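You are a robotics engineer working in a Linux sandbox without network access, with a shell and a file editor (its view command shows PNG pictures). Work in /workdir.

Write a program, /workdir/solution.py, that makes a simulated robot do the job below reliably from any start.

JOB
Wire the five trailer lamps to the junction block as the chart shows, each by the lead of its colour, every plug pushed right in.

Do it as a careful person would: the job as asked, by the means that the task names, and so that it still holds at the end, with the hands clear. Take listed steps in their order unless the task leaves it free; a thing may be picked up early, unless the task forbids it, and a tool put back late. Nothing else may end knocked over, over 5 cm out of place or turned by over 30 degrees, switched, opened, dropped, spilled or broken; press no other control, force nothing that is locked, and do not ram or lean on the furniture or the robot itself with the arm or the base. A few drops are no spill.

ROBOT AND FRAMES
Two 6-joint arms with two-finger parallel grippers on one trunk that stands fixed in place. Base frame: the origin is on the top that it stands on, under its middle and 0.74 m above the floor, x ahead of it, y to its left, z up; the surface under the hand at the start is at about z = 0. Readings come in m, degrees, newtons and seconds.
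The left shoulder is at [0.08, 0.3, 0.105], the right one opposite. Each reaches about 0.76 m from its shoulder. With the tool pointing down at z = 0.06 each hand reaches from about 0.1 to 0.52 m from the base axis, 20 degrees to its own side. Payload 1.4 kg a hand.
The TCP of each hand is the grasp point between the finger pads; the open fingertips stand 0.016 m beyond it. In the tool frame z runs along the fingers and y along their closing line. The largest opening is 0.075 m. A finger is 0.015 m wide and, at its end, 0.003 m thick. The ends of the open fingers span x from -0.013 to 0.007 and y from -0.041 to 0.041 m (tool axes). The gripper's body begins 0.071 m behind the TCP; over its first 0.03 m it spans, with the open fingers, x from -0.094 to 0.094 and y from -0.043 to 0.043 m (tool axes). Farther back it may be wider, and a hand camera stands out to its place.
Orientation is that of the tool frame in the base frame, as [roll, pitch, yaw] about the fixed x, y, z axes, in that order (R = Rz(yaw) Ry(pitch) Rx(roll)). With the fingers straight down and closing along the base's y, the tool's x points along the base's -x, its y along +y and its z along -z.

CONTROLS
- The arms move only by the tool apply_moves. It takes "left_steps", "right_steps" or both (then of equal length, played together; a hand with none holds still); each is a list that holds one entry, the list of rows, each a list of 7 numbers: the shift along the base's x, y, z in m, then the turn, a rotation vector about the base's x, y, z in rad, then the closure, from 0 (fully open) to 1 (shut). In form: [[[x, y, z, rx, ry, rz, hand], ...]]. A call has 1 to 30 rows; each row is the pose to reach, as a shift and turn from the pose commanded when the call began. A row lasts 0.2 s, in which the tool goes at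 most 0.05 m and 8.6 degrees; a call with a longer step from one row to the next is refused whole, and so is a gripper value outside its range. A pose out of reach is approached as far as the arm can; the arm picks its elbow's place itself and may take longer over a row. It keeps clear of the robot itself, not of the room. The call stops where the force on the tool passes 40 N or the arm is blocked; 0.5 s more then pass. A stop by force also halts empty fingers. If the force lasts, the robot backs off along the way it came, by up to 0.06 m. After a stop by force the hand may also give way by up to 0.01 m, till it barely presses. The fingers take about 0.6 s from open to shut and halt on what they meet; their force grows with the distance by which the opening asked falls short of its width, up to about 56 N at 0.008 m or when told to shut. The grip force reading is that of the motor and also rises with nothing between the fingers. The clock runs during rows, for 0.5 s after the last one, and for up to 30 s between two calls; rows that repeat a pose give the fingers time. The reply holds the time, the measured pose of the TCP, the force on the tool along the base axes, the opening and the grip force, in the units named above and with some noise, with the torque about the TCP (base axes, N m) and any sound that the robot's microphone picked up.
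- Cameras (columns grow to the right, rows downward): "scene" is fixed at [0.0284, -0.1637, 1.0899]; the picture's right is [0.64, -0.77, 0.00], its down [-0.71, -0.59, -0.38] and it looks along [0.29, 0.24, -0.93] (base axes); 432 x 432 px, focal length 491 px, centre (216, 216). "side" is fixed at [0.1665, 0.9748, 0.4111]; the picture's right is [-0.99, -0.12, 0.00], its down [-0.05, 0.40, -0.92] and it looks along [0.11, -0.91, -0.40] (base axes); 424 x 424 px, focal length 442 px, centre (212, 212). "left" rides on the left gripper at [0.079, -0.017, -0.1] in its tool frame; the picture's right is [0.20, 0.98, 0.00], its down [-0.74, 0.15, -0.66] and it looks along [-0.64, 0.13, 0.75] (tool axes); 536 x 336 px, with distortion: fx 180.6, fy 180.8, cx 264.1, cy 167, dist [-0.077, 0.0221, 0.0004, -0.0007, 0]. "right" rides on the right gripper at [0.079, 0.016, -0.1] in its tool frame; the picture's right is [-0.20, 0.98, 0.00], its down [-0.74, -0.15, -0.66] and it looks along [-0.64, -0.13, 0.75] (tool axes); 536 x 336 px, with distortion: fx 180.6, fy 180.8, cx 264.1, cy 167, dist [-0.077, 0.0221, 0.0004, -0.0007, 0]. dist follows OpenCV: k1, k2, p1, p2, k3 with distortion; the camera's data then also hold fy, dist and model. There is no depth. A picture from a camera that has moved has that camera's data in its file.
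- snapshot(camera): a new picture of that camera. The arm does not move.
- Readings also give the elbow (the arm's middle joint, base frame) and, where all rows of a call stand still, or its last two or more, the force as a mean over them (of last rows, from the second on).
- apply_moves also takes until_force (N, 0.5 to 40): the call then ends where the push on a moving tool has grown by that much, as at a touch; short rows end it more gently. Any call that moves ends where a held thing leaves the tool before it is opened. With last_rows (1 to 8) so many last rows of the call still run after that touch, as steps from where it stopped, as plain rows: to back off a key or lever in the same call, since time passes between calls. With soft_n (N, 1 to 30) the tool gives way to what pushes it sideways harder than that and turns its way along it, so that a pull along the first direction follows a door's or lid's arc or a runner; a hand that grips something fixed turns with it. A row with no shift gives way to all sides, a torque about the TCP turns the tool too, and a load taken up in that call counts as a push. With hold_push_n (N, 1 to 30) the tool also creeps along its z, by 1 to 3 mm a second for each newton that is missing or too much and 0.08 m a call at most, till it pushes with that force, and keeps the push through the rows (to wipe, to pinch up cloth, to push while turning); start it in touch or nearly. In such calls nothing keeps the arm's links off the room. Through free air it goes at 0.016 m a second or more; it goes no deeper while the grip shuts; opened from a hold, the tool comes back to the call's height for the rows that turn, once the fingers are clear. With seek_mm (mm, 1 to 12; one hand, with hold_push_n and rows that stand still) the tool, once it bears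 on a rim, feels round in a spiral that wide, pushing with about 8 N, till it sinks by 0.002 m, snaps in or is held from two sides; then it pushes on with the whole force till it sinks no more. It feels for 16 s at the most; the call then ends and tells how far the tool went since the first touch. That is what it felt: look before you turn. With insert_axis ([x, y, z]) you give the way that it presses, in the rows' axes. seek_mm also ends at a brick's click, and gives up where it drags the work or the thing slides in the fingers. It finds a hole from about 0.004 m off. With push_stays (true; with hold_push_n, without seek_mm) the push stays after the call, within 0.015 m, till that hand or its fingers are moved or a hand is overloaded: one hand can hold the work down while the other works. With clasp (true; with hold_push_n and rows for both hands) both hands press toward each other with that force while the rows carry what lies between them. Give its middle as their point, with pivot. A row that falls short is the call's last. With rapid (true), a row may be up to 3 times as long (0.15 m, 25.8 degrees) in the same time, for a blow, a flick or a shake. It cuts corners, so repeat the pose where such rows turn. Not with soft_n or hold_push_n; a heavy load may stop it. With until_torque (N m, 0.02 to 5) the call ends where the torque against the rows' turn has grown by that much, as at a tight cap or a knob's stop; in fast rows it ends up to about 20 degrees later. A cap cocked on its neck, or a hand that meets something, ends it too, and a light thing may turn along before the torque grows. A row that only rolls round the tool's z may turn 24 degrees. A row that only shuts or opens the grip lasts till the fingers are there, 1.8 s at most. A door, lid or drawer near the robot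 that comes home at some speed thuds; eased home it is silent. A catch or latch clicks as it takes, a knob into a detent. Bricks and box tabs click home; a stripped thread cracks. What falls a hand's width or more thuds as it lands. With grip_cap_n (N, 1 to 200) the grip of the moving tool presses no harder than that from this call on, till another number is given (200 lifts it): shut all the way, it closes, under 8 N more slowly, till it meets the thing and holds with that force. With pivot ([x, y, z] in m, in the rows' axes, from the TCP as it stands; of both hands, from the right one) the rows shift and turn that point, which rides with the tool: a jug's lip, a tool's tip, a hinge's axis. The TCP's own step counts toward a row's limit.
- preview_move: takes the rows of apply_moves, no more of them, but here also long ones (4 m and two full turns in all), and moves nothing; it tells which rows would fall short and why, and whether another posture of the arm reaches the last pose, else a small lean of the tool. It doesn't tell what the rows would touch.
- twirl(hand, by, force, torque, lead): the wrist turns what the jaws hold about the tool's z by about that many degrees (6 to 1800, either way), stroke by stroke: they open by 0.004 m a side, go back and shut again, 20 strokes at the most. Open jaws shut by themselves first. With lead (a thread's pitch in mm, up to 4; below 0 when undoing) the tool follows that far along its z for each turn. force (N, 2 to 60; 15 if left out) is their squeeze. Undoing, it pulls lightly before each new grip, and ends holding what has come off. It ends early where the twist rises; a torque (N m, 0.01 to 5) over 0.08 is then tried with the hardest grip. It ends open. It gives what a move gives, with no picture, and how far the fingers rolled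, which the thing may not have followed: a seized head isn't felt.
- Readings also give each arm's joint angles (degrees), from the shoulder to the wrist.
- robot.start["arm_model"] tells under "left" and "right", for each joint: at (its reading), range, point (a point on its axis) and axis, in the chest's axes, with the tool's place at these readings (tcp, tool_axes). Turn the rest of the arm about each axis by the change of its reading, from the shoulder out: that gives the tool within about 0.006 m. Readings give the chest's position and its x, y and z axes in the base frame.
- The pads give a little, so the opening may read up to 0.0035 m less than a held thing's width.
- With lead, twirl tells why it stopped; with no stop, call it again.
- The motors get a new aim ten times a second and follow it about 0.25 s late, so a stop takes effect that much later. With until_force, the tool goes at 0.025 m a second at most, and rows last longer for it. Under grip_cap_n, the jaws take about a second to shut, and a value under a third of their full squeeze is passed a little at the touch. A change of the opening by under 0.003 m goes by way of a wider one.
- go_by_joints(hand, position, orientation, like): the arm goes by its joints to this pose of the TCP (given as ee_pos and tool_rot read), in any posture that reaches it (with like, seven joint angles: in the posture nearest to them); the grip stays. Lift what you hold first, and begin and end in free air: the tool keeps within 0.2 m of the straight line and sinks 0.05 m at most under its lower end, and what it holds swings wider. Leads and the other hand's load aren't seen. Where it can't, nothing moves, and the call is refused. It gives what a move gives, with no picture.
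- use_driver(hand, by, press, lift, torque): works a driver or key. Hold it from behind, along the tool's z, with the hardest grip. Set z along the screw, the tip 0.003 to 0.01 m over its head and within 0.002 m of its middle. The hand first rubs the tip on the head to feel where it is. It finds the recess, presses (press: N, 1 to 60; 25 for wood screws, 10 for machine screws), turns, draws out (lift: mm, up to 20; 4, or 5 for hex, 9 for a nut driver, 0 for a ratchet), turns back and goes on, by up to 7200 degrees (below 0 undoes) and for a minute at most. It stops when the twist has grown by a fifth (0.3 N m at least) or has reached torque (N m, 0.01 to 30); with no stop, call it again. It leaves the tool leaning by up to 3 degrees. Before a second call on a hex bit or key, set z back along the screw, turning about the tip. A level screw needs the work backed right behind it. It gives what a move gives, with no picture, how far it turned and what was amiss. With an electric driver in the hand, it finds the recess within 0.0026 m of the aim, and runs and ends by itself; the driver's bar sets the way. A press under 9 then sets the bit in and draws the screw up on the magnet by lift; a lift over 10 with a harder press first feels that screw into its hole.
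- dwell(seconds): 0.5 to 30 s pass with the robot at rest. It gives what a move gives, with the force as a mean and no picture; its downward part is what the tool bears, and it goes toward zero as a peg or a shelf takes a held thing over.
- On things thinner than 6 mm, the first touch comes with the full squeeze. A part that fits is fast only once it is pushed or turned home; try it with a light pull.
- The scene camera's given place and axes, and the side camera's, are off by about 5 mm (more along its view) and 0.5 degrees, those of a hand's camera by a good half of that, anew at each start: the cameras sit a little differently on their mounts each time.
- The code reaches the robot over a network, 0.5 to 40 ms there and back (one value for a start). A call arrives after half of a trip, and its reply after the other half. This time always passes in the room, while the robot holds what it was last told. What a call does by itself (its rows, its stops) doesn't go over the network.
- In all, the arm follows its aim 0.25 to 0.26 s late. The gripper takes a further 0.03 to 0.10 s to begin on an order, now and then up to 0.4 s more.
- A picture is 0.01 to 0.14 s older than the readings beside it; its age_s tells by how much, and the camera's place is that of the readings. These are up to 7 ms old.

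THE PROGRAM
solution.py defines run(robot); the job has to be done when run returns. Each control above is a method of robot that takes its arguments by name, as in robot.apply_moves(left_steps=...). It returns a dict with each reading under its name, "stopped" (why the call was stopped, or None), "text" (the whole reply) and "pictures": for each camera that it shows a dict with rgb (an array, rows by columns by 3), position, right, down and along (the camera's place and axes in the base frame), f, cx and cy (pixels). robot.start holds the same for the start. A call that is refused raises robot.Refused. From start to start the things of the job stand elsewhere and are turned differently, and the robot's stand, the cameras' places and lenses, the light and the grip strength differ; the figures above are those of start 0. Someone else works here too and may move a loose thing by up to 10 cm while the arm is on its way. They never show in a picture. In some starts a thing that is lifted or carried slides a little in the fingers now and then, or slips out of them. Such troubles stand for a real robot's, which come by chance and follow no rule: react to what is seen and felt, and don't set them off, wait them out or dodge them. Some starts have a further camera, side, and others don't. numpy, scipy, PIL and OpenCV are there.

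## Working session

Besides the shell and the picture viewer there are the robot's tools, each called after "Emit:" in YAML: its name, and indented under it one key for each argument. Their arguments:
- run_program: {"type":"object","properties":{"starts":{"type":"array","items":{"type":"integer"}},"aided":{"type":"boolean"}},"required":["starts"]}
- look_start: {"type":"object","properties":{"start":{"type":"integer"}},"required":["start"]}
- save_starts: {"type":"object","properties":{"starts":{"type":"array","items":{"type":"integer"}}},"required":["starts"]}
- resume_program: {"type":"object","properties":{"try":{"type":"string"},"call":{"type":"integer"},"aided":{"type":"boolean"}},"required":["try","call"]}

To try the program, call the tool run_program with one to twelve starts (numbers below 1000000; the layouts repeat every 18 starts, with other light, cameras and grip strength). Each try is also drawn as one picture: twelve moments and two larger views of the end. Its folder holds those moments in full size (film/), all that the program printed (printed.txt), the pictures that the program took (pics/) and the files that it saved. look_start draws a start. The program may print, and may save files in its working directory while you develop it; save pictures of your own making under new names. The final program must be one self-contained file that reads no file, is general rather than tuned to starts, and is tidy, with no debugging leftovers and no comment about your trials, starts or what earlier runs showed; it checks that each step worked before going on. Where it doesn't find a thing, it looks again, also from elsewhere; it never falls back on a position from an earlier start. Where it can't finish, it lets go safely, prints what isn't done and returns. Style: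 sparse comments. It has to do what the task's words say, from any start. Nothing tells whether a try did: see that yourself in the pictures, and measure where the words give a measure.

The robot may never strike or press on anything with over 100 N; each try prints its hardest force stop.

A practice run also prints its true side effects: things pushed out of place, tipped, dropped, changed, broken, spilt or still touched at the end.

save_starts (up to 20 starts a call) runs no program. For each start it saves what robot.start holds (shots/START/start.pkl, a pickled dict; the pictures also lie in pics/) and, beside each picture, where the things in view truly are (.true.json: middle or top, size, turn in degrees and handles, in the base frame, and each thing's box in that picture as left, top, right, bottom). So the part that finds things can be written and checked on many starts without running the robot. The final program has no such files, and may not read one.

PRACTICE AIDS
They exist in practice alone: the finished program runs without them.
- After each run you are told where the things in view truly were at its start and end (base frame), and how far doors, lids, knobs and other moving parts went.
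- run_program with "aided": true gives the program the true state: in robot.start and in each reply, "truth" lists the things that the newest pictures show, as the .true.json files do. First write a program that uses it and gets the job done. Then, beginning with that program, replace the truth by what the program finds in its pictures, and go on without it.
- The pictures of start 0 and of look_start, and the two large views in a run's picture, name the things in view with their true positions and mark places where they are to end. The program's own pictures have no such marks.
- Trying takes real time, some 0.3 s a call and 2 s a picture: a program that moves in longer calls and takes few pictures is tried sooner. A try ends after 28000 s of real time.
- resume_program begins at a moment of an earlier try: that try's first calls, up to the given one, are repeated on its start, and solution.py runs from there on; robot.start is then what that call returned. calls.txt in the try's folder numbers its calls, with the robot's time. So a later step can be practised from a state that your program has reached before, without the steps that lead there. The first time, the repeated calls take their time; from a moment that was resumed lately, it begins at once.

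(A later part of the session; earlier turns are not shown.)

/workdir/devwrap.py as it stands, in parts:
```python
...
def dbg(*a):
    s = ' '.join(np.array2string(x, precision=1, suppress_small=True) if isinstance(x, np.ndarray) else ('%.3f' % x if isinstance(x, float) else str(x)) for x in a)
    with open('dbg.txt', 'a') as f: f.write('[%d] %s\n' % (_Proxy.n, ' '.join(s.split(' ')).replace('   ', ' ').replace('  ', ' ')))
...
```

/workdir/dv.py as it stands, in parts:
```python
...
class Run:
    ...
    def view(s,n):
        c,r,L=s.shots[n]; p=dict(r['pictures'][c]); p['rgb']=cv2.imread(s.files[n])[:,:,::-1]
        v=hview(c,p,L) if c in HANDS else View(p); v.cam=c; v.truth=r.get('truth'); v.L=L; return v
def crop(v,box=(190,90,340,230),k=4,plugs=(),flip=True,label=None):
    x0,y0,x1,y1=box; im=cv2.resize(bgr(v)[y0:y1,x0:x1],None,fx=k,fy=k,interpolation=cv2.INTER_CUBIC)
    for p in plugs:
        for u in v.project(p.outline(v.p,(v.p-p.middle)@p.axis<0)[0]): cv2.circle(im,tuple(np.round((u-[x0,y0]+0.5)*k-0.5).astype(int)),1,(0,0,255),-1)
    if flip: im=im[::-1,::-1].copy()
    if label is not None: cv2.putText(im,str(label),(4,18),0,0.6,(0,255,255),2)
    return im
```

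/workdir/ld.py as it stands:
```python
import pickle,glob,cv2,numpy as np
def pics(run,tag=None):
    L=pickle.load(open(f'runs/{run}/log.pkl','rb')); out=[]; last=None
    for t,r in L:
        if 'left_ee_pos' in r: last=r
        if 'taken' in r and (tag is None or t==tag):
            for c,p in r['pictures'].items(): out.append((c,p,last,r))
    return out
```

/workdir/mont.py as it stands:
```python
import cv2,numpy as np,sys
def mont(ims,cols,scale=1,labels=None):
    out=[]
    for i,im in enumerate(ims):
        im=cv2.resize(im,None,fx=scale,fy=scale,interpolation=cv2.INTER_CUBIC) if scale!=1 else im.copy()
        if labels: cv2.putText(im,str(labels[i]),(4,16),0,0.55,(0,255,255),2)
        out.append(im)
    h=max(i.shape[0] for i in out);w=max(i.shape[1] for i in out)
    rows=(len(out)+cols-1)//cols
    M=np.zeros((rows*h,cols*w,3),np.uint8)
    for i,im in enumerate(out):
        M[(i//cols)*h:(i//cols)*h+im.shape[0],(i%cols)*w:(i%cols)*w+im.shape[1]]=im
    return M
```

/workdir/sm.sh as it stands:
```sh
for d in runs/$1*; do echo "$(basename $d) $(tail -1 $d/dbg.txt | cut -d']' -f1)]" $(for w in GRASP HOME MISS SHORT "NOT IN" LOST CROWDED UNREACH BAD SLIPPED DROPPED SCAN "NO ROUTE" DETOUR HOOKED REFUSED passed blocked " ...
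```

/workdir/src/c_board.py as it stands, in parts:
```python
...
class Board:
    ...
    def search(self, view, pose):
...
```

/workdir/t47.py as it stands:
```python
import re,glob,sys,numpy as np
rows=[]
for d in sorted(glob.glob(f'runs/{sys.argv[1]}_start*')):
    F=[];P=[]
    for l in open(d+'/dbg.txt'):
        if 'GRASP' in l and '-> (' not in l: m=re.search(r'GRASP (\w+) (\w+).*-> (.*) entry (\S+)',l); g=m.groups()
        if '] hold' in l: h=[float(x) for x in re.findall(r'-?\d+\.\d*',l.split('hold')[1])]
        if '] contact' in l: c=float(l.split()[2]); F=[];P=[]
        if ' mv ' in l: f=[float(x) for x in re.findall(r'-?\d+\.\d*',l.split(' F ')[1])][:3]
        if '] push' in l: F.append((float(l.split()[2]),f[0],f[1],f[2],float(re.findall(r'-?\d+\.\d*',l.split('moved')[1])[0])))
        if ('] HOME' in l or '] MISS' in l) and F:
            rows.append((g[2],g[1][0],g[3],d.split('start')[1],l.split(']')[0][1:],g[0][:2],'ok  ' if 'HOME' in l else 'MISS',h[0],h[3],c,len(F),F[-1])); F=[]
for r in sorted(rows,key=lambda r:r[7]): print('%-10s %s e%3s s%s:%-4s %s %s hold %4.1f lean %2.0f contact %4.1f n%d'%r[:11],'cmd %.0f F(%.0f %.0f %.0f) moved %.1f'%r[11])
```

Emit:
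run_program:
  starts: [54,56,58,59,60,63,65,66,69]
  aided: false

```text
start 54: the program ran to its end; ended at 681 s after 565 calls; force stops 0; side effects: none; picture: runs/011_start54/film.png
truly, at the start (base frame, m): yellow lead middle [0.389, 0.022, 0.003]; yellow plug middle [0.396, 0.323, 0.007], turned -39.0 degrees; yellow plug middle [0.381, -0.279, 0.007], turned -5.0 degrees; white lead middle [0.169, 0.188, 0.003]; white plug middle [0.183, 0.488, 0.007], turned -2.0 degrees; white plug middle [0.156, -0.112, 0.007], turned -5.0 degrees; brown lead middle [0.365, 0.134, 0.003]; brown plug middle [0.366, 0.435, 0.007], turned -4.0 degrees; brown plug middle [0.363, -0.167, 0.007], turned -3.0 degrees; green lead middle [0.298, -0.081, 0.004]; green plug middle [0.245, 0.213, 0.007], turned 179.0 degrees; green plug middle [0.343, -0.376, 0.007], turned -5.0 degrees; blue lead middle [0.281, 0.121, 0.003]; blue plug middle [0.302, 0.421, 0.007], turned -152.0 degrees; blue plug middle [0.263, -0.178, 0.007], turned -79.0 degrees; wiring chart middle [0.648, 0.11, 0.133], turned -92.0 degrees
truly, at the end (base frame, m): yellow lead middle [0.318, 0.268, 0.021]; yellow plug middle [0.416, 0.46, 0.034], turned -89.0 degrees; yellow plug middle [0.416, 0.23, 0.034], turned -88.0 degrees; white lead middle [0.31, 0.15, 0.024]; white plug middle [0.416, 0.19, 0.034], turned 149.0 degrees; white plug middle [0.416, -0.034, 0.035], turned 8.0 degrees; brown lead middle [0.301, 0.203, 0.018]; brown plug middle [0.415, 0.335, 0.033], turned -117.0 degrees; brown plug middle [0.416, 0.15, 0.034], turned 117.0 degrees; green lead middle [0.307, -0.06, 0.017]; green plug middle [0.416, 0.11, 0.034], turned 91.0 degrees; green plug middle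 [0.416, -0.28, 0.034], turned 167.0 degrees; blue lead middle [0.284, 0.003, 0.016]; blue plug middle [0.416, 0.07, 0.034], turned 143.0 degrees; blue plug middle [0.416, -0.155, 0.034], turned -88.0 degrees
All ten plugs are in.

start 56: the program ran to its end; ended at 854 s after 660 calls; force stops 0; side effects: none; picture: runs/011_start56/film.png
truly, at the start (base frame, m): yellow lead middle [0.335, -0.08, 0.003]; yellow plug middle [0.305, 0.219, 0.007], turned -179.0 degrees; yellow plug middle [0.369, -0.379, 0.007], turned -10.0 degrees; white lead middle [0.277, 0.148, 0.003]; white plug middle [0.337, 0.441, 0.007], turned -30.0 degrees; white plug middle [0.218, -0.146, 0.007], turned -31.0 degrees; brown lead middle [0.362, 0.012, 0.004]; brown plug middle [0.379, 0.312, 0.007], turned -178.0 degrees; brown plug middle [0.345, -0.288, 0.007], turned -95.0 degrees; green lead middle [0.203, -0.022, 0.003]; green plug middle [0.253, 0.275, 0.007], turned -17.0 degrees; green plug middle [0.153, -0.318, 0.007], turned -16.0 degrees; blue lead middle [0.269, 0.126, 0.004]; blue plug middle [0.273, 0.427, 0.007], turned 0.0 degrees; blue plug middle [0.263, -0.174, 0.007], turned -175.0 degrees; wiring chart middle [0.645, 0.071, 0.133], turned -90.0 degrees
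truly, at the end (base frame, m): yellow lead middle [0.342, 0.218, 0.023]; yellow plug middle [0.416, 0.41, 0.034], turned -79.0 degrees; yellow plug middle [0.416, 0.18, 0.034], turned -91.0 degrees; white lead middle [0.293, 0.088, 0.013]; white plug middle [0.416, 0.14, 0.034], turned 90.0 degrees; white plug middle [0.416, -0.085, 0.034], turned -108.0 degrees; brown lead middle [0.29, 0.149, 0.015]; brown plug middle [0.416, 0.285, 0.034], turned -85.0 degrees; brown plug middle [0.416, 0.1, 0.034], turned 76.0 degrees; green lead middle [0.327, -0.089, 0.021]; green plug middle [0.416, 0.06, 0.034], turned 90.0 degrees; green plug middle [0.416, -0.33, 0.034], turned 116.0 degrees; blue lead middle [0.31, -0.014, 0.015]; blue plug middle [0.416, 0.02, 0.034], turned -12.0 degrees; blue plug middle [0.416, -0.205, 0.034], turned -93.0 degrees
All ten plugs are in.

start 58: the program ran to its end; ended at 949 s after 786 calls; force stops 0; side effects: none; picture: runs/011_start58/film.png
truly, at the start (base frame, m): yellow lead middle [0.354, -0.049, 0.003]; yellow plug middle [0.355, 0.252, 0.007], turned -38.0 degrees; yellow plug middle [0.353, -0.349, 0.007], turned -3.0 degrees; white lead middle [0.157, 0.132, 0.003]; white plug middle [0.173, 0.432, 0.007], turned -3.0 degrees; white plug middle [0.141, -0.168, 0.007], turned -6.0 degrees; brown lead middle [0.335, 0.113, 0.003]; brown plug middle [0.344, 0.413, 0.007], turned -6.0 degrees; brown plug middle [0.324, -0.188, 0.007], turned -5.0 degrees; green lead middle [0.173, -0.04, 0.003]; green plug middle [0.18, 0.261, 0.007], turned -4.0 degrees; green plug middle [0.167, -0.341, 0.007], turned -6.0 degrees; blue lead middle [0.258, 0.05, 0.003]; blue plug middle [0.277, 0.35, 0.007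], turned -145.0 degrees; blue plug middle [0.24, -0.25, 0.007], turned -8.0 degrees; wiring chart middle [0.604, 0.04, 0.133], turned -90.0 degrees
truly, at the end (base frame, m): yellow lead middle [0.276, 0.223, 0.024]; yellow plug middle [0.366, 0.41, 0.033], turned -31.0 degrees; yellow plug middle [0.365, 0.18, 0.035], turned 70.0 degrees; white lead middle [0.267, 0.095, 0.032]; white plug middle [0.365, 0.141, 0.034], turned -73.0 degrees; white plug middle [0.366, -0.085, 0.034], turned 98.0 degrees; brown lead middle [0.257, 0.178, 0.019]; brown plug middle [0.365, 0.285, 0.035], turned 87.0 degrees; brown plug middle [0.366, 0.1, 0.034], turned 67.0 degrees; green lead middle [0.257, -0.11, 0.017]; green plug middle [0.366, 0.061, 0.035], turned -173.0 degrees; green plug middle [0.366, -0.33, 0.033], turned 165.0 degrees; blue lead middle [0.281, -0.009, 0.019]; blue plug middle [0.366, 0.02, 0.034], turned -91.0 degrees; blue plug middle [0.366, -0.205, 0.034], turned -90.0 degrees
All ten plugs are in.

start 59: the program ran to its end; ended at 890 s after 692 calls; force stops 0; side effects: none; picture: runs/011_start59/film.png
truly, at the start (base frame, m): yellow lead middle [0.323, -0.11, 0.005]; yellow plug middle [0.266, 0.185, 0.007], turned -126.0 degrees; yellow plug middle [0.357, -0.408, 0.007], turned 5.0 degrees; white lead middle [0.202, 0.02, 0.004]; white plug middle [0.222, 0.319, 0.007], turned -6.0 degrees; white plug middle [0.182, -0.279, 0.007], turned -2.0 degrees; brown lead middle [0.307, 0.058, 0.004]; brown plug middle [0.281, 0.355, 0.007], turned -34.0 degrees; brown plug middle [0.33, -0.24, 0.007], turned -100.0 degrees; green lead middle [0.206, -0.097, 0.004]; green plug middle [0.24, 0.198, 0.007], turned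 -12.0 degrees; green plug middle [0.156, -0.39, 0.007], turned -24.0 degrees; blue lead middle [0.385, -0.007, 0.003]; blue plug middle [0.379, 0.294, 0.007], turned -140.0 degrees; blue plug middle [0.391, -0.308, 0.007], turned -4.0 degrees; wiring chart middle [0.654, -0.06, 0.133], turned -90.0 degrees
truly, at the end (base frame, m): yellow lead middle [0.268, 0.18, 0.015]; yellow plug middle [0.416, 0.31, 0.034], turned -90.0 degrees; yellow plug middle [0.416, 0.08, 0.034], turned 89.0 degrees; white lead middle [0.285, -0.087, 0.016]; white plug middle [0.416, 0.04, 0.034], turned 94.0 degrees; white plug middle [0.416, -0.185, 0.034], turned 55.0 degrees; brown lead middle [0.275, 0.072, 0.014]; brown plug middle [0.416, 0.185, 0.034], turned -162.0 degrees; brown plug middle [0.416, 0.0, 0.034], turned 87.0 degrees; green lead middle [0.309, -0.212, 0.015]; green plug middle [0.416, -0.04, 0.034], turned 141.0 degrees; green plug middle [0.416, -0.43, 0.033], turned -117.0 degrees; blue lead middle [0.335, -0.133, 0.013]; blue plug middle [0.416, -0.08, 0.034], turned -25.0 degrees; blue plug middle [0.416, -0.305, 0.034], turned 90.0 degrees
All ten plugs are in.

start 60: the program ran to its end; ended at 960 s after 759 calls; force stops 0; side effects: none; picture: runs/011_start60/film.png
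truly, at the start (base frame, m): yellow lead middle [0.393, -0.031, 0.004]; yellow plug middle [0.4, 0.269, 0.007], turned 170.0 degrees; yellow plug middle [0.39, -0.331, 0.007], turned 5.0 degrees; white lead middle [0.167, -0.071, 0.003]; white plug middle [0.163, 0.23, 0.007], turned 1.0 degrees; white plug middle [0.172, -0.372, 0.007], turned -2.0 degrees; brown lead middle [0.397, -0.113, 0.005]; brown plug middle [0.365, 0.186, 0.007], turned 178.0 degrees; brown plug middle [0.402, -0.411, 0.007], turned -7.0 degrees; green lead middle [0.226, -0.155, 0.003]; green plug middle [0.238, 0.145, 0.007], turned -5.0 degrees; blue lead middle [0.276, -0.027, 0.003]; blue plug middle [0.267, 0.273, 0.007], turned -140.0 degrees; blue plug middle [0.286, -0.328, 0.007], turned -3.0 degrees; wiring chart middle [0.649, -0.058, 0.133], turned -92.0 degrees
truly, at the end (base frame, m): yellow lead middle [0.3, 0.133, 0.013]; yellow plug middle [0.416, 0.31, 0.033], turned 73.0 degrees; yellow plug middle [0.416, 0.08, 0.034], turned -158.0 degrees; white lead middle [0.27, -0.068, 0.015]; white plug middle [0.416, 0.04, 0.034], turned 7.0 degrees; white plug middle [0.416, -0.185, 0.034], turned -97.0 degrees; brown lead middle [0.317, 0.005, 0.021]; brown plug middle [0.416, 0.185, 0.034], turned -90.0 degrees; brown plug middle [0.416, 0.0, 0.034], turned -89.0 degrees; green lead middle [0.306, -0.238, 0.019]; green plug middle [0.416, -0.04, 0.034], turned -92.0 degrees; green plug middle [0.416, -0.43, 0.034], turned -148.0 degrees; blue lead middle [0.295, -0.146, 0.014]; blue plug middle [0.416, -0.08, 0.034], turned 89.0 degrees; blue plug middle [0.416, -0.305, 0.034], turned 176.0 degrees
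All ten plugs are in.

start 63: the program ran to its end; ended at 740 s after 598 calls; force stops 0; side effects: none; picture: runs/011_start63/film.png
truly, at the start (base frame, m): yellow lead middle [0.327, 0.023, 0.005]; yellow plug middle [0.251, 0.312, 0.007], turned -41.0 degrees; yellow plug middle [0.342, -0.273, 0.007], turned 11.0 degrees; white lead middle [0.235, 0.193, 0.003]; white plug middle [0.25, 0.493, 0.007], turned 11.0 degrees; white plug middle [0.221, -0.108, 0.007], turned 1.0 degrees; brown lead middle [0.338, 0.168, 0.003]; brown plug middle [0.334, 0.469, 0.007], turned 45.0 degrees; brown plug middle [0.321, -0.131, 0.007], turned 15.0 degrees; green lead middle [0.385, 0.13, 0.003]; green plug middle [0.377, 0.43, 0.007], turned 20.0 degrees; green plug middle [0.374, -0.169, 0.007], turned 2.0 degrees; blue lead middle [0.285, 0.175, 0.003]; blue plug middle [0.298, 0.476, 0.007], turned -165.0 degrees; blue plug middle [0.272, -0.125, 0.007], turned -6.0 degrees
truly, at the end (base frame, m): yellow lead middle [0.327, 0.266, 0.023]; yellow plug middle [0.416, 0.46, 0.034], turned -58.0 degrees; yellow plug middle [0.415, 0.23, 0.035], turned 82.0 degrees; white lead middle [0.267, 0.084, 0.015]; white plug middle [0.416, 0.19, 0.035], turned -173.0 degrees; white plug middle [0.416, -0.035, 0.034], turned 60.0 degrees; brown lead middle [0.345, 0.169, 0.023]; brown plug middle [0.416, 0.335, 0.034], turned 73.0 degrees; brown plug middle [0.416, 0.15, 0.033], turned -160.0 degrees; green lead middle [0.31, -0.056, 0.015]; green plug middle [0.416, 0.11, 0.035], turned -128.0 degrees; green plug middle [0.416, -0.28, 0.034], turned 92.0 degrees; blue lead middle [0.282, 0.004, 0.013]; blue plug middle [0.416, 0.07, 0.034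], turned 173.0 degrees; blue plug middle [0.416, -0.155, 0.033], turned -94.0 degrees
All ten plugs are in.

start 65: the program ran to its end; ended at 714 s after 562 calls; force stops 0; side effects: none; picture: runs/011_start65/film.png
truly, at the start (base frame, m): yellow lead middle [0.384, -0.063, 0.005]; yellow plug middle [0.396, 0.238, 0.007], turned 172.0 degrees; yellow plug middle [0.394, -0.363, 0.007], turned 9.0 degrees; white lead middle [0.269, 0.07, 0.003]; white plug middle [0.318, 0.367, 0.007], turned -9.0 degrees; white plug middle [0.22, -0.227, 0.007], turned -12.0 degrees; brown lead middle [0.372, 0.115, 0.005]; brown plug middle [0.356, 0.415, 0.007], turned 122.0 degrees; brown plug middle [0.379, -0.185, 0.01], turned -140.0 degrees; green lead middle [0.2, -0.002, 0.003]; green plug middle [0.229, 0.297, 0.007], turned -8.0 degrees; green plug middle [0.17, -0.301, 0.007], turned -11.0 degrees; blue lead middle [0.381, 0.008, 0.004]; blue plug middle [0.385, 0.308, 0.007], turned 13.0 degrees; blue plug middle [0.358, -0.291, 0.007], turned 25.0 degrees; wiring chart middle [0.646, -0.019, 0.133], turned -89.0 degrees
truly, at the end (base frame, m): yellow lead middle [0.326, 0.168, 0.016]; yellow plug middle [0.416, 0.36, 0.034], turned 90.0 degrees; yellow plug middle [0.416, 0.13, 0.035], turned 64.0 degrees; white lead middle [0.268, -0.035, 0.012]; white plug middle [0.416, 0.09, 0.034], turned -36.0 degrees; white plug middle [0.416, -0.135, 0.034], turned -68.0 degrees; brown lead middle [0.297, 0.146, 0.014]; brown plug middle [0.416, 0.235, 0.034], turned 76.0 degrees; brown plug middle [0.416, 0.05, 0.034], turned -89.0 degrees; green lead middle [0.3, -0.165, 0.014]; green plug middle [0.416, 0.01, 0.034], turned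 -76.0 degrees; green plug middle [0.415, -0.38, 0.033], turned -115.0 degrees; blue lead middle [0.32, -0.08, 0.015]; blue plug middle [0.416, -0.03, 0.034], turned 91.0 degrees; blue plug middle [0.416, -0.255, 0.034], turned -154.0 degrees
All ten plugs are in.

start 66: the program ran to its end; ended at 665 s after 547 calls; force stops 0; side effects: none; picture: runs/011_start66/film.png
truly, at the start (base frame, m): yellow lead middle [0.388, 0.039, 0.003]; yellow plug middle [0.392, 0.339, 0.007], turned -39.0 degrees; yellow plug middle [0.385, -0.262, 0.007], turned -4.0 degrees; white lead middle [0.206, 0.059, 0.003]; white plug middle [0.194, 0.36, 0.007], turned 3.0 degrees; white plug middle [0.219, -0.241, 0.007], turned 0.0 degrees; brown lead middle [0.348, 0.192, 0.003]; brown plug middle [0.34, 0.493, 0.007], turned -1.0 degrees; brown plug middle [0.356, -0.108, 0.007], turned -1.0 degrees; green lead middle [0.305, -0.017, 0.004]; green plug middle [0.3, 0.283, 0.007], turned -179.0 degrees; green plug middle [0.309, -0.317, 0.007], turned -12.0 degrees; blue lead middle [0.301, 0.107, 0.003]; blue plug middle [0.322, 0.402, 0.007], turned -50.0 degrees; blue plug middle [0.287, -0.183, 0.007], turned -162.0 degrees; wiring chart middle [0.645, -0.03, 0.133], turned -91.0 degrees
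truly, at the end (base frame, m): yellow lead middle [0.319, 0.22, 0.019]; yellow plug middle [0.416, 0.41, 0.034], turned 164.0 degrees; yellow plug middle [0.415, 0.179, 0.035], turned 81.0 degrees; white lead middle [0.267, 0.031, 0.013]; white plug middle [0.416, 0.14, 0.034], turned -104.0 degrees; white plug middle [0.416, -0.085, 0.034], turned -145.0 degrees; brown lead middle [0.327, 0.195, 0.019]; brown plug middle [0.416, 0.285, 0.034], turned 179.0 degrees; brown plug middle [0.416, 0.1, 0.035], turned -90.0 degrees; green lead middle [0.306, -0.11, 0.018]; green plug middle [0.415, 0.061, 0.035], turned 157.0 degrees; green plug middle [0.416, -0.33, 0.034], turned -91.0 degrees; blue lead middle [0.288, -0.041, 0.015]; blue plug middle [0.416, 0.021, 0.035], turned -133.0 degrees; blue plug middle [0.416, -0.205, 0.034], turned -89.0 degrees
All ten plugs are in.

start 69: the program ran to its end; ended at 713 s after 566 calls; force stops 0; side effects: none; picture: runs/011_start69/film.png
truly, at the start (base frame, m): yellow lead middle [0.381, -0.084, 0.003]; yellow plug middle [0.385, 0.217, 0.007], turned -39.0 degrees; yellow plug middle [0.376, -0.384, 0.007], turned -4.0 degrees; white lead middle [0.229, 0.177, 0.004]; white plug middle [0.276, 0.472, 0.007], turned -19.0 degrees; white plug middle [0.18, -0.117, 0.007], turned -179.0 degrees; brown lead middle [0.398, 0.019, 0.003]; brown plug middle [0.402, 0.32, 0.007], turned -5.0 degrees; brown plug middle [0.393, -0.282, 0.007], turned -4.0 degrees; green lead middle [0.178, 0.124, 0.003]; green plug middle [0.105, 0.415, 0.007], turned -1.0 degrees; green plug middle [0.243, -0.169, 0.007], turned -15.0 degrees; blue lead middle [0.248, 0.002, 0.004]; blue plug middle [0.204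, 0.297, 0.007], turned -29.0 degrees; wiring chart middle [0.649, 0.04, 0.133], turned -91.0 degrees
truly, at the end (base frame, m): yellow lead middle [0.278, 0.256, 0.014]; yellow plug middle [0.416, 0.41, 0.034], turned 90.0 degrees; yellow plug middle [0.416, 0.18, 0.034], turned 104.0 degrees; white lead middle [0.272, 0.048, 0.014]; white plug middle [0.416, 0.14, 0.034], turned 28.0 degrees; white plug middle [0.416, -0.085, 0.033], turned -153.0 degrees; brown lead middle [0.272, 0.204, 0.012]; brown plug middle [0.416, 0.285, 0.034], turned 87.0 degrees; brown plug middle [0.416, 0.1, 0.034], turned 89.0 degrees; green lead middle [0.291, -0.136, 0.016]; green plug middle [0.415, 0.06, 0.033], turned -28.0 degrees; blue lead middle [0.269, -0.08, 0.013]; blue plug middle [0.416, 0.02, 0.034], turned 2.0 degrees; blue plug middle [0.416, -0.205, 0.034], turned 40.0 degrees
All ten plugs are in.
```

```bash
cd /workdir; bash sm.sh 011; grep -E "right tail|pressed" runs/011_start69/dbg.txt | grep -v options | cut -c1-150 | tail -8; ls runs/011_start69 runs/011_start69/film; python3 - <<'E'
from dv import *
r=Run('011_start69'); ns=sorted(r.shots); ims=[]
for n in ns[-12:]:
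    if r.shots[n][0]=='right':
        ims.append(crop(r.view(n),(130,40,400,260),2,label=n))
cv2.imwrite('v/e69.png',np.hstack(ims[-4:-1]) if 0 else np.vstack([np.hstack(ims[k:k+3]) for k in (0,3,6) if len(ims)>=k+3]))
print(len(ims))
E
```

```text
011_start54 [565] GRASP:12 HOME:10 BAD:1
011_start56 [660] GRASP:17 HOME:10 LOST:1 CROWDED:2 SCAN:1
011_start58 [786] GRASP:19 HOME:11 MISS:2 LOST:3 CROWDED:1 SCAN:1 blocked:1 pop:1
011_start59 [692] GRASP:18 HOME:10 CROWDED:3 BAD:1 SCAN:1
011_start60 [759] GRASP:22 HOME:10 CROWDED:3 UNREACH:2 BAD:2 SLIPPED:1 SCAN:1
011_start63 [598] GRASP:12 HOME:10 MISS:3 NOTIN:1
011_start65 [562] GRASP:13 HOME:10 CROWDED:1 DROPPED:1
011_start66 [547] GRASP:11 HOME:10
011_start69 [566] GRASP:14 HOME:10 LOST:1 BAD:1
[543] sight False ['_5', '_plate', '_plate', '_plate', '_right side', '_right side', '_right tail', '_right tail', '_right side'] [0.9 0.2 5.4] [-0.4 
[545] sight True ['_plate', '_plate', '_plate', '_right side', '_right tail', '_right tail', '_right side'] [0.8 0.7 5.2] [-0.4 -0.7 -2.8]
[554] pressed True true None
[556] sight False ['_right side', '_right side', '_right tail', '_right tail', '_right side'] [-1.5 -2.8 4.6] [-0.6 -0.4 -3.1]
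[558] sight True ['_right side', '_right side', '_right tail', '_right tail', '_right side'] [-1.6 -3.4 4.5] [-0.5 -0.4 -3.2]
[558] gap right tail green dist 0.158 fill 0.999 score 1.000 1.136 true None
[558] PRESS right tail 0.001
[565] pressed True true None
runs/011_start69:
calls.txt
dbg.txt
film
film.png
log.pkl
pics
printed.txt
solution.py

runs/011_start69/film:
00_0s.png
01_31s.png
02_76s.png
03_119s.png
04_169s.png
05_233s.png
06_300s.png
07_385s.png
08_490s.png
09_530s.png
10_619s.png
11_713s.png
4
```

View /workdir/runs/011_start69/film.png

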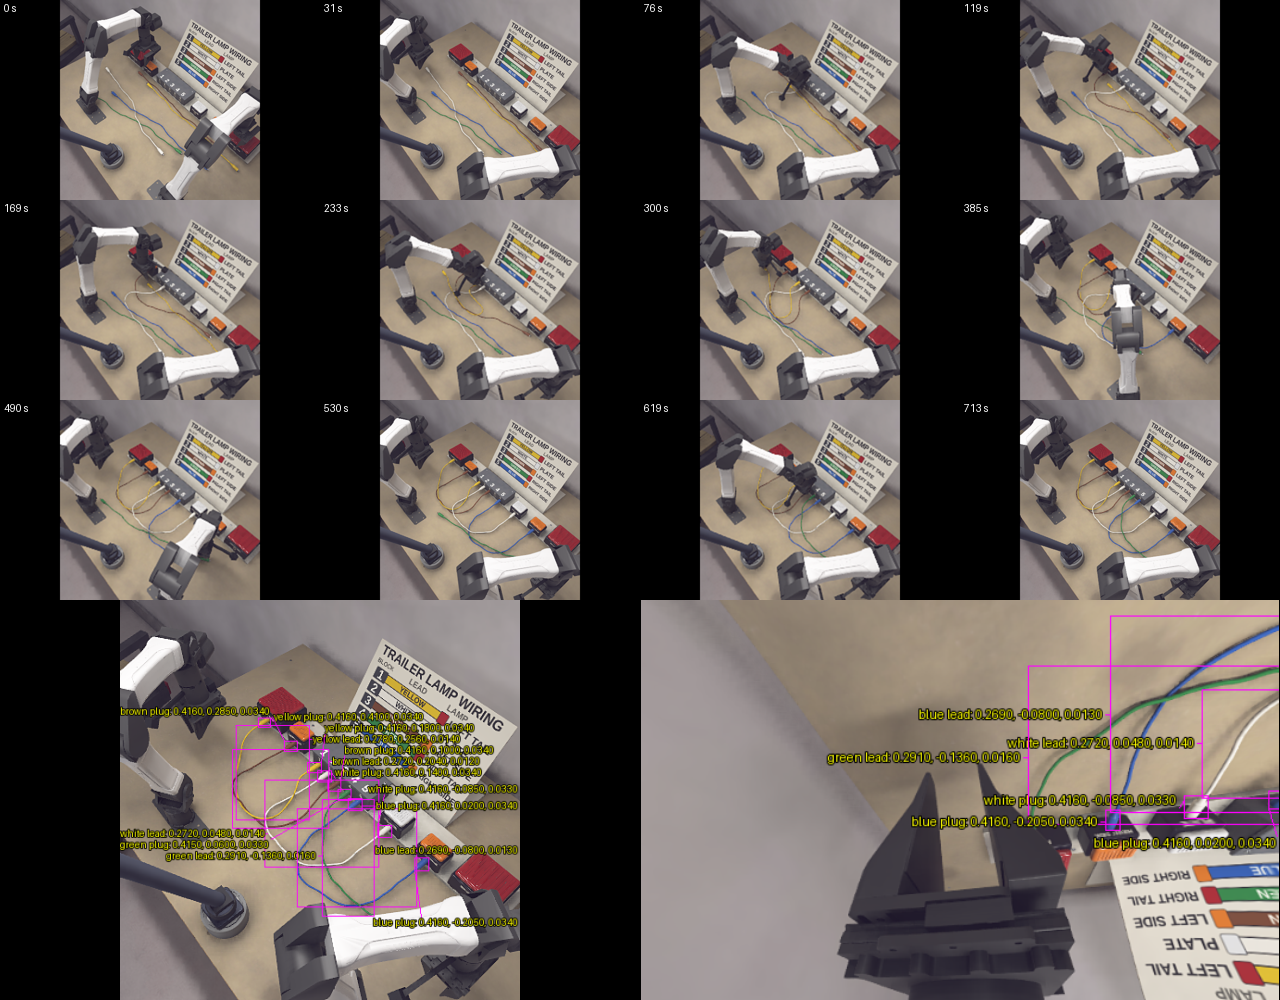

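```bash
cd /workdir; python3 - <<'E'
from dv import *
r=Run('011_start69')
cv2.imwrite('v/e69.png',np.hstack([crop(r.view(n),(150,60,380,260),3,label=n) for n in (556,558)]))
E
for d in runs/00[89]_* runs/01*; do grep REVIEW $d/dbg.txt | awk -v d=$(basename $d) '{v=$NF; if(v!="inf"&&v!="None") v=sprintf("%.0f",v*1000); s[$1]=s[$1]" "v} END{for(k in s) print d,k,s[k]}'; done; grep -B12 -A6 blocked runs/011_start58/dbg.txt | sed 's/ true None//; s/  */ /g' | cut -c1-190
```

```text
008_start1 [353]  1 inf 1 1 1 inf inf inf 0 0
008_start10 [657]  1 2 1 inf inf 0 1 inf 0 1
008_start10 [919]  1 2 1 1 inf inf 1 2 0 1
008_start17 [703]  1 inf 1 0 inf -0 1 1 0 0
008_start17 [829]  1 inf 1 0 inf inf 0 1 1 0
008_start3 [1278]  1 2 1 2 1 2 inf inf 1 1
009_start28 [272]  inf inf 1 0 inf 1 inf inf inf 2
009_start33 [239]  inf 2 inf 1 inf inf inf inf inf 0
010_start52 [470]  1 inf 0 1 0 inf 1 1 1 -0
011_start58 [520]  inf inf 1 3 1 0 0 1 1 0
[738] mv l 2 [0. 0. 0.] [0. 0. 0.] -> t889.8 [353.4 174.4 59. ] F [ 0.5 0. -4. ] w23.6 
[739] mv l 5 [-10.5 0.1 45. ] [-0. 0. -0.] -> t891.3 [341.5 175.1 104.3] F [ 2.5 -0.6 -0.4] w23.6 
[739] pressed True
[739] travel left 5
[740] mv l 6 [ 4.6 109.7 -3.7] [ 2. -3.5 0.3] -> t893.1 [347.8 283.3 97.7] F [ 2.3 -0.6 1.1] w26.2 
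[741] sight False ['_left side', '_left side', '_left side', '_2', '_4', '_left tail', '_left tail', '_left tail', '_1', '_3'] [ 1.1 -0.4 -6.8] [ 1.2 4.2 -0.1]
[742] mv l 3 [ 3.8 1.1 -23.5] [-0. -0. 0.3] -> t894.7 [349.9 285.1 75.8] F [-2.3 1.2 -0.7] w26.2 
[743] sight True ['_left side', '_left side', '_2', '_left tail', '_left tail', '_left tail', '_1', '_3'] [ 0.6 -1.2 -7. ] [ 1. 4.2 -0.4]
[743] gap left side brown dist 0.167 fill 1.000 score 0.929 1.087
[743] PRESS left side 0.001
[744] mv l 5 [ 5.6 -0.1 -23.4] [0.1 0.1 0.4] -> t896.6 [354.8 285.7 52.9] F [-1.1 -0.9 1.7] w26.2 
[745] mv l 2 [0. 0. 0.] [0. 0. 0.] -> t897.7 [354.8 285.6 53. ] F [-0.7 -0.7 0.1] w12.4 
[746] mv l 6 [61.8 -0.7 55.4] [ -0.6 -17.8 -0. ] -> t900.0 [354.7 284.8 53.7] F [ 3.1 -0.2 -5. ] w12.4 stopped in row 6 (left hand): the arm was blocked; the commanded pose is no 
[746] push 15.824 moved [-3.1 -0.8 -0.1] [-0.1 0.5 -0.5] 
[746] relaxed [-3.1 -0.8 -0.1]
[747] mv l 1 [0. 0. 0.] [0. 0. 0.] -> t900.7 [354.8 284.9 53.7] F [ 1.4 0.1 -1.7] w12.4 
[748] mv l 2 [0. 0. 0.] [0. 0. 0.] -> t901.8 [357.4 285. 55. ] F [ 1.8 -1.1 -0.5] w23.2 
[749] mv l 5 [-10.5 0. 45. ] [-0. -0. 0.] -> t903.3 [347.8 284.6 101. ] F [ 0.5 1.1 -1. ] w23.2 
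[749] pressed True
```

View /workdir/v/e69.png

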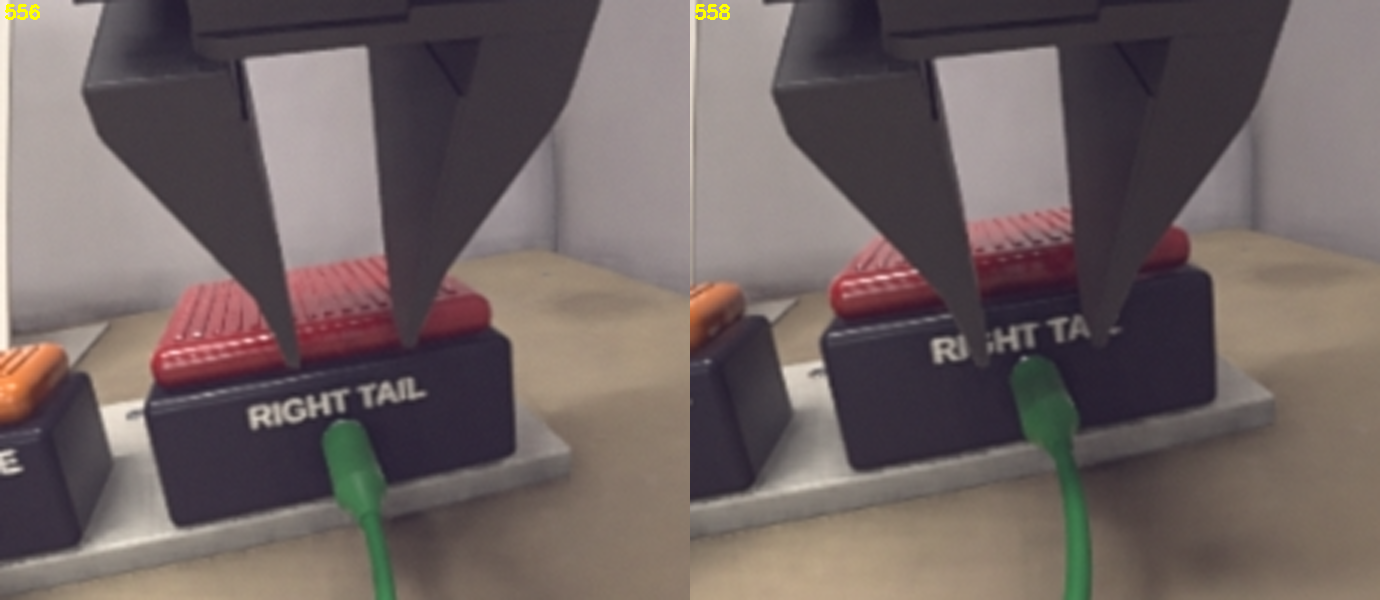

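```bash
cd /workdir; f(){ sed 's/ true None//; s/  */ /g; s/sight .*\] \[.*/sight/' | grep -vE "options" | cut -c1-170; }; echo 65; grep -B12 DROPPED runs/011_start65/dbg.txt | f; echo 60;  grep -B9 SLIPPED runs/011_start60/dbg.txt | f; echo 58; n=$(grep -n " pop" runs/011_start58/dbg.txt | cut -d: -f1); head -$n runs/011_start58/dbg.txt | grep GRASP | tail -1 | f; grep -B6 " pop" runs/011_start58/dbg.txt | f; grep "REVIEW" runs/011_start58/dbg.txt | tr '\n' ' '; python3 - <<'E'
from dv import *
r=Run('011_start58'); print(r.calls[746][2]['stopped'])
E
```

```text
65
[392] mv r 4 [ -2. 2.4 -15.7] [ 0.3 -0.3 0. ] -> t512.4 [ 169.9 -322. 22.2] F [ 1.7 -1.1 1. ] w23.0 
[393] down 1 True along -7.164 up 1.337 pitch -1.122 0.816
[394] mv r 3 [-1.9 6.9 1.3] [ 0.1 -0.1 -0. ] -> t513.6 [ 168.6 -314.2 22.6] F [-1.5 -1.7 -1. ] w23.0 
[395] down 2 True along 0.837 up 0.229 pitch -0.861 0.762
[396] mv r 3 [ 0. 0. -2.5] [0. 0. 0.] -> t514.8 [ 168.1 -314.4 22.1] F [ 1.2 -1.2 6.5] w11.9 
[397] mv r 5 [-5.9 17. 45. ] [ 0. 0. -0.] -> t516.4 [ 162.4 -298.2 65.5] F [ 1. 0.1 -0.9] w11.9 
[397] held [ 0.3 0. -3. ] lean 35.461
[397] travel right 19
[398] mv r 20 [201.3 -50.5 -1.1] [ 11.1 -14.6 71.7] -> t519.0 [ 303.5 -316.8 120.9] F [ 0.6 -0.8 -0.7] w0.0 stopped in row 10 (right hand): the held thing left the tool; 
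[399] mv r 2 [0. 0. 0.] [0. 0. 0.] -> t520.1 [ 303.6 -316.7 120.9] F [-0.3 0.3 -0.5] w17.9 
[400] mv r 5 [-7.2 7.6 45. ] [-0. 0. 0.] -> t521.6 [ 295.1 -308.8 165.6] F [-1.3 -0.4 -1.4] w17.9 
[401] sight
[401] DROPPED right tail green None
60
[367] mv r 3 [ 1.1 -1.4 -39.6] [ 1.8 1.2 -0.2] -> t486.0 [ 272.5 -332.4 53.4] F [-0.1 1. 0.9] w28.9 
[368] refind [ 276.4 -339.2 8. ] -58.364 pitch -2.300 1.000
[368] room [25. 25.]
[369] mv r 2 [ -0.6 0.6 -16.3] [0.1 0.5 0.4] -> t487.0 [ 272.4 -331.8 37.7] F [-0.7 -0.1 1.2] w28.9 
[370] down 0 True along 0.119 up -17.864 pitch -1.121 0.818
[371] mv r 4 [ -0.3 -0.3 -16.9] [ 0.2 -0.2 0.1] -> t488.4 [ 271.9 -332.5 19.5] F [1.2 1.5 0. ] w28.9 
[372] down 1 True along -1.364 up 1.154 pitch 0.302 0.539
[373] mv r 3 [ 0. 0. -1.] [0. 0. 0.] -> t489.6 [ 272.6 -331.5 18.7] F [-0.9 0.3 3.7] w13.0 
[374] mv r 5 [-9.2 15.5 45. ] [ 0. -0. -0.] -> t491.1 [ 262.6 -316. 62.3] F [ 0.6 0.7 -1. ] w4.4 
[374] SLIPPED 4.400
58
[481] GRASP yellow left behind 0.184 [292.6 263.5 2.3] 80.312 flip 180 lean 5 roll 0 -> (array([160. , 200. , 2.3]), 38.013256411255156) entry 0 cost 8.833
[492] mv l 2 [ 0. 0. -4.] [0. 0. 0.] -> t592.3 [276.5 265.7 16.5] F [ 0. -3.4 22.6] w7.3 
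[492] touch -5.000 [-0.5 -0.2 -0. ]
[493] mv l 1 [0. 0. 4.9] [0. 0. 0.] -> t593.0 [276.8 265.6 17.7] F [-2.5 -0.1 6.5] w7.5 
[494] mv l 3 [ 0. 0. -1.] [0. 0. 0.] -> t594.1 [278.3 265.1 17.4] F [ 0.4 -0.4 11.1] w2.2 
[495] mv l 5 [ -3. -17.7 45. ] [-0. -0. -0.] -> t595.6 [273.4 249.2 58.4] F [ 0.5 0.6 -2.1] w2.2 
[495] travel left 14
[496] mv l 15 [-77.5 -19.9 -15.7] [ -0.1 0.1 -57.3] -> t599.2 [196.3 227.9 45.5] F [ 0.1 -0.1 0.5] w2.2 pop
[520] REVIEW 1 inf [520] REVIEW left tail inf [520] REVIEW 2 0.001 [520] REVIEW plate 0.003 [520] REVIEW 3 0.001 [520] REVIEW left side 0.000 [520] REVIEW 4 0.000 [520] REVIEW right tail 0.001 [520] REVIEW 5 0.001 [520] REVIEW right side 0.000 stopped in row 6 (left hand): the arm was blocked; the commanded pose is now the measured one
```

```bash
cd /workdir; cat > t50.py <<'E'
import re,glob,numpy as np
num=lambda s:[float(x) for x in re.findall(r'-?\d+\.\d*',s)]
R=[]
for d in sorted(glob.glob('runs/00[89]_start*')+glob.glob('runs/01*_start*')):
    cur=None
    for l in open(d+'/dbg.txt'):
        if ' mv ' in l:
            w=float(re.search(r' w(\d\S+)',l).group(1))
            if 'left the tool' in l: print(d[5:],l.split(']')[0],g[:40],cur and cur[1:],re.search(r'row \d+',l).group(0),l.split('->')[1][:60])
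        if 'GRASP' in l: g=l.split('GRASP')[1]; cur=None
        if '] held' in l: v=num(l.split('held')[1]); cur=[d,v[0],v[2],w,np.nan,np.nan]; R.append(cur)
        if '] hold' in l and cur and np.isnan(cur[4]): v=num(l.split('hold')[1]); cur[4]=v[0]; cur[5]=v[2]
A=np.array([r[1:] for r in R]); new=np.array(['/01' in r[0] for r in R])
for m in (~new,new): print(m.sum()); print(np.nanpercentile(A[m],[2,10,50,90,98],axis=0).round(1).T)
E
python3 t50.py
```

```text
008_start10 [963  brown left behind 0.017 [408.2 415.6 6. None row 3  t1200.8 [400. 416.7 33.1] F [-0.8 0.4 2.4] w0.0 stopped in 
010_start44 [154  brown right behind 0.019 [ 291.1 -255.5 [-2.1, -2.8, 12.6, nan, nan] row 10  t206.5 [305.9 -88.2 123.4] F [3.5 5.1 2.5] w0.0 stopped in 
011_start65 [398  green right behind 0.019 [ 167.5 -324.4 [0.3, -3.0, 11.9, nan, nan] row 10  t519.0 [ 303.5 -316.8 120.9] F [ 0.6 -0.8 -0.7] w0.0 stoppe
261
[[-4.9 -2.7 -0.4  1.7  4.4]
 [-4.1 -2.6 -0.5  1.   2. ]
 [11.8 11.9 12.1 12.5 12.8]
 [-9.9 -5.1 -1.   1.5  3.1]
 [-4.6 -3.1 -0.4  1.1  2. ]]
155
[[-3.4 -2.5 -0.5  1.8  3.3]
 [-4.3 -2.8 -0.6  1.1  1.9]
 [11.8 11.9 12.2 12.6 12.9]
 [-6.9 -3.3 -0.6  2.2  3.8]
 [-5.5 -3.5 -0.9  1.1  2.2]]
```

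```bash
cd /workdir; cat > t51.py <<'E'
import re,glob,numpy as np
num=lambda s:[float(x) for x in re.findall(r'-?\d+\.\d*',s)]
R=[]
for d in sorted(glob.glob('runs/009_start*')+glob.glob('runs/01*_start*')):
    cur=None
    for l in open(d+'/dbg.txt'):
        if 'GRASP' in l: roll=abs(float(re.search(r'roll (\S+)',l).group(1))); cur=None; col=l.split()[2]
        if '] held' in l: v=num(l.split('held')[1]); cur=[roll,v[0],v[2],np.nan,np.nan,0,0,col=='white']; R.append(cur)
        if '] hold' in l and cur: 
            v=num(l.split('hold')[1])
            if np.isnan(cur[3]): cur[3]=v[0]; cur[4]=v[2]
        if cur and ('] MISS' in l or '] SHORT' in l): cur[5]=1
        if cur and ('] NOT IN' in l or '] DROPPED' in l): cur[6]=1
A=np.array(R,float)
for r in (0,9,17):
  for w in (0,1):
    m=(A[:,0]==r)&(A[:,7]==w); print('roll',r,'white',w,m.sum(),'z',np.nanpercentile(A[m,4],[10,50,90]).round(1),'slide',np.nanpercentile(A[m,3]-A[m,1],[10,50,90]).round(1),'miss',A[m,5].sum(),'fail',A[m,6].sum())
z=np.where(np.isnan(A[:,4]),A[:,2],A[:,4])
for a,b in ((-9,-4),(-4,-2.5),(-2.5,-1),(-1,1),(1,9)):
    m=(z>=a)&(z<b); print(a,b,m.sum(),'miss',A[m,5].sum(),'fail',A[m,6].sum(),'slide',np.nanpercentile(A[m,3]-A[m,1],[10,50,90]).round(1))
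E
python3 t51.py; python3 t47.py '01[01]' | grep MISS
```

```text
roll 0 white 0 154 z [-2.2 -0.7  0.5] slide [-2.4 -0.1  2. ] miss 8.0 fail 6.0
roll 0 white 1 41 z [0.3 1.  2. ] slide [-8.9 -1.   2. ] miss 3.0 fail 3.0
roll 9 white 0 39 z [-4.1 -2.7 -1.8] slide [-1.3  0.5  4. ] miss 1.0 fail 1.0
roll 9 white 1 11 z [-1.5 -1.   0.6] slide [-3.5 -0.4  1.2] miss 0.0 fail 0.0
roll 17 white 0 15 z [-5.8 -4.  -2.9] slide [-2.5 -0.7  2.3] miss 1.0 fail 1.0
roll 17 white 1 2 z [-2.1 -1.8 -1.6] slide [-0.2  0.   0.3] miss 0.0 fail 0.0
-9 -4 13 miss 1.0 fail 0.0 slide [-2.6 -0.5  4.2]
-4 -2.5 29 miss 1.0 fail 2.0 slide [-1.9  1.   3.5]
-2.5 -1 73 miss 3.0 fail 1.0 slide [-1.2  0.4  2.5]
-1 1 115 miss 6.0 fail 6.0 slide [-3.5 -0.4  1.4]
1 9 32 miss 2.0 fail 2.0 slide [-8.8 -2.2  1.4]
left tail  l e  0 s58:352  ye MISS hold -3.3 lean 33 contact  7.2 n5 cmd 19 F(-19 1 -2) moved 5.2
left tail  l e  0 s58:371  ye MISS hold -3.3 lean 34 contact  5.8 n5 cmd 19 F(-18 0 -7) moved 6.4
1          r e 20 s43:253  ye MISS hold -3.1 lean 35 contact  5.0 n4 cmd 19 F(-29 -15 -5) moved 8.3
1          l e  0 s63:296  ye MISS hold -2.2 lean 37 contact  1.2 n5 cmd 19 F(-11 -1 -13) moved 4.7
1          r e 20 s43:234  ye MISS hold -2.0 lean 33 contact  7.7 n4 cmd 20 F(-31 -15 -4) moved 8.4
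1          l e  0 s63:312  ye MISS hold -1.3 lean 38 contact  1.7 n5 cmd 18 F(-15 1 -16) moved 5.9
1          l e  0 s63:329  ye MISS hold -0.8 lean 38 contact  4.0 n5 cmd 18 F(-13 1 -14) moved 3.8
right side l e-28 s39:200  bl MISS hold  3.6 lean 33 contact  1.6 n5 cmd 22 F(-24 4 -1) moved 7.0
```

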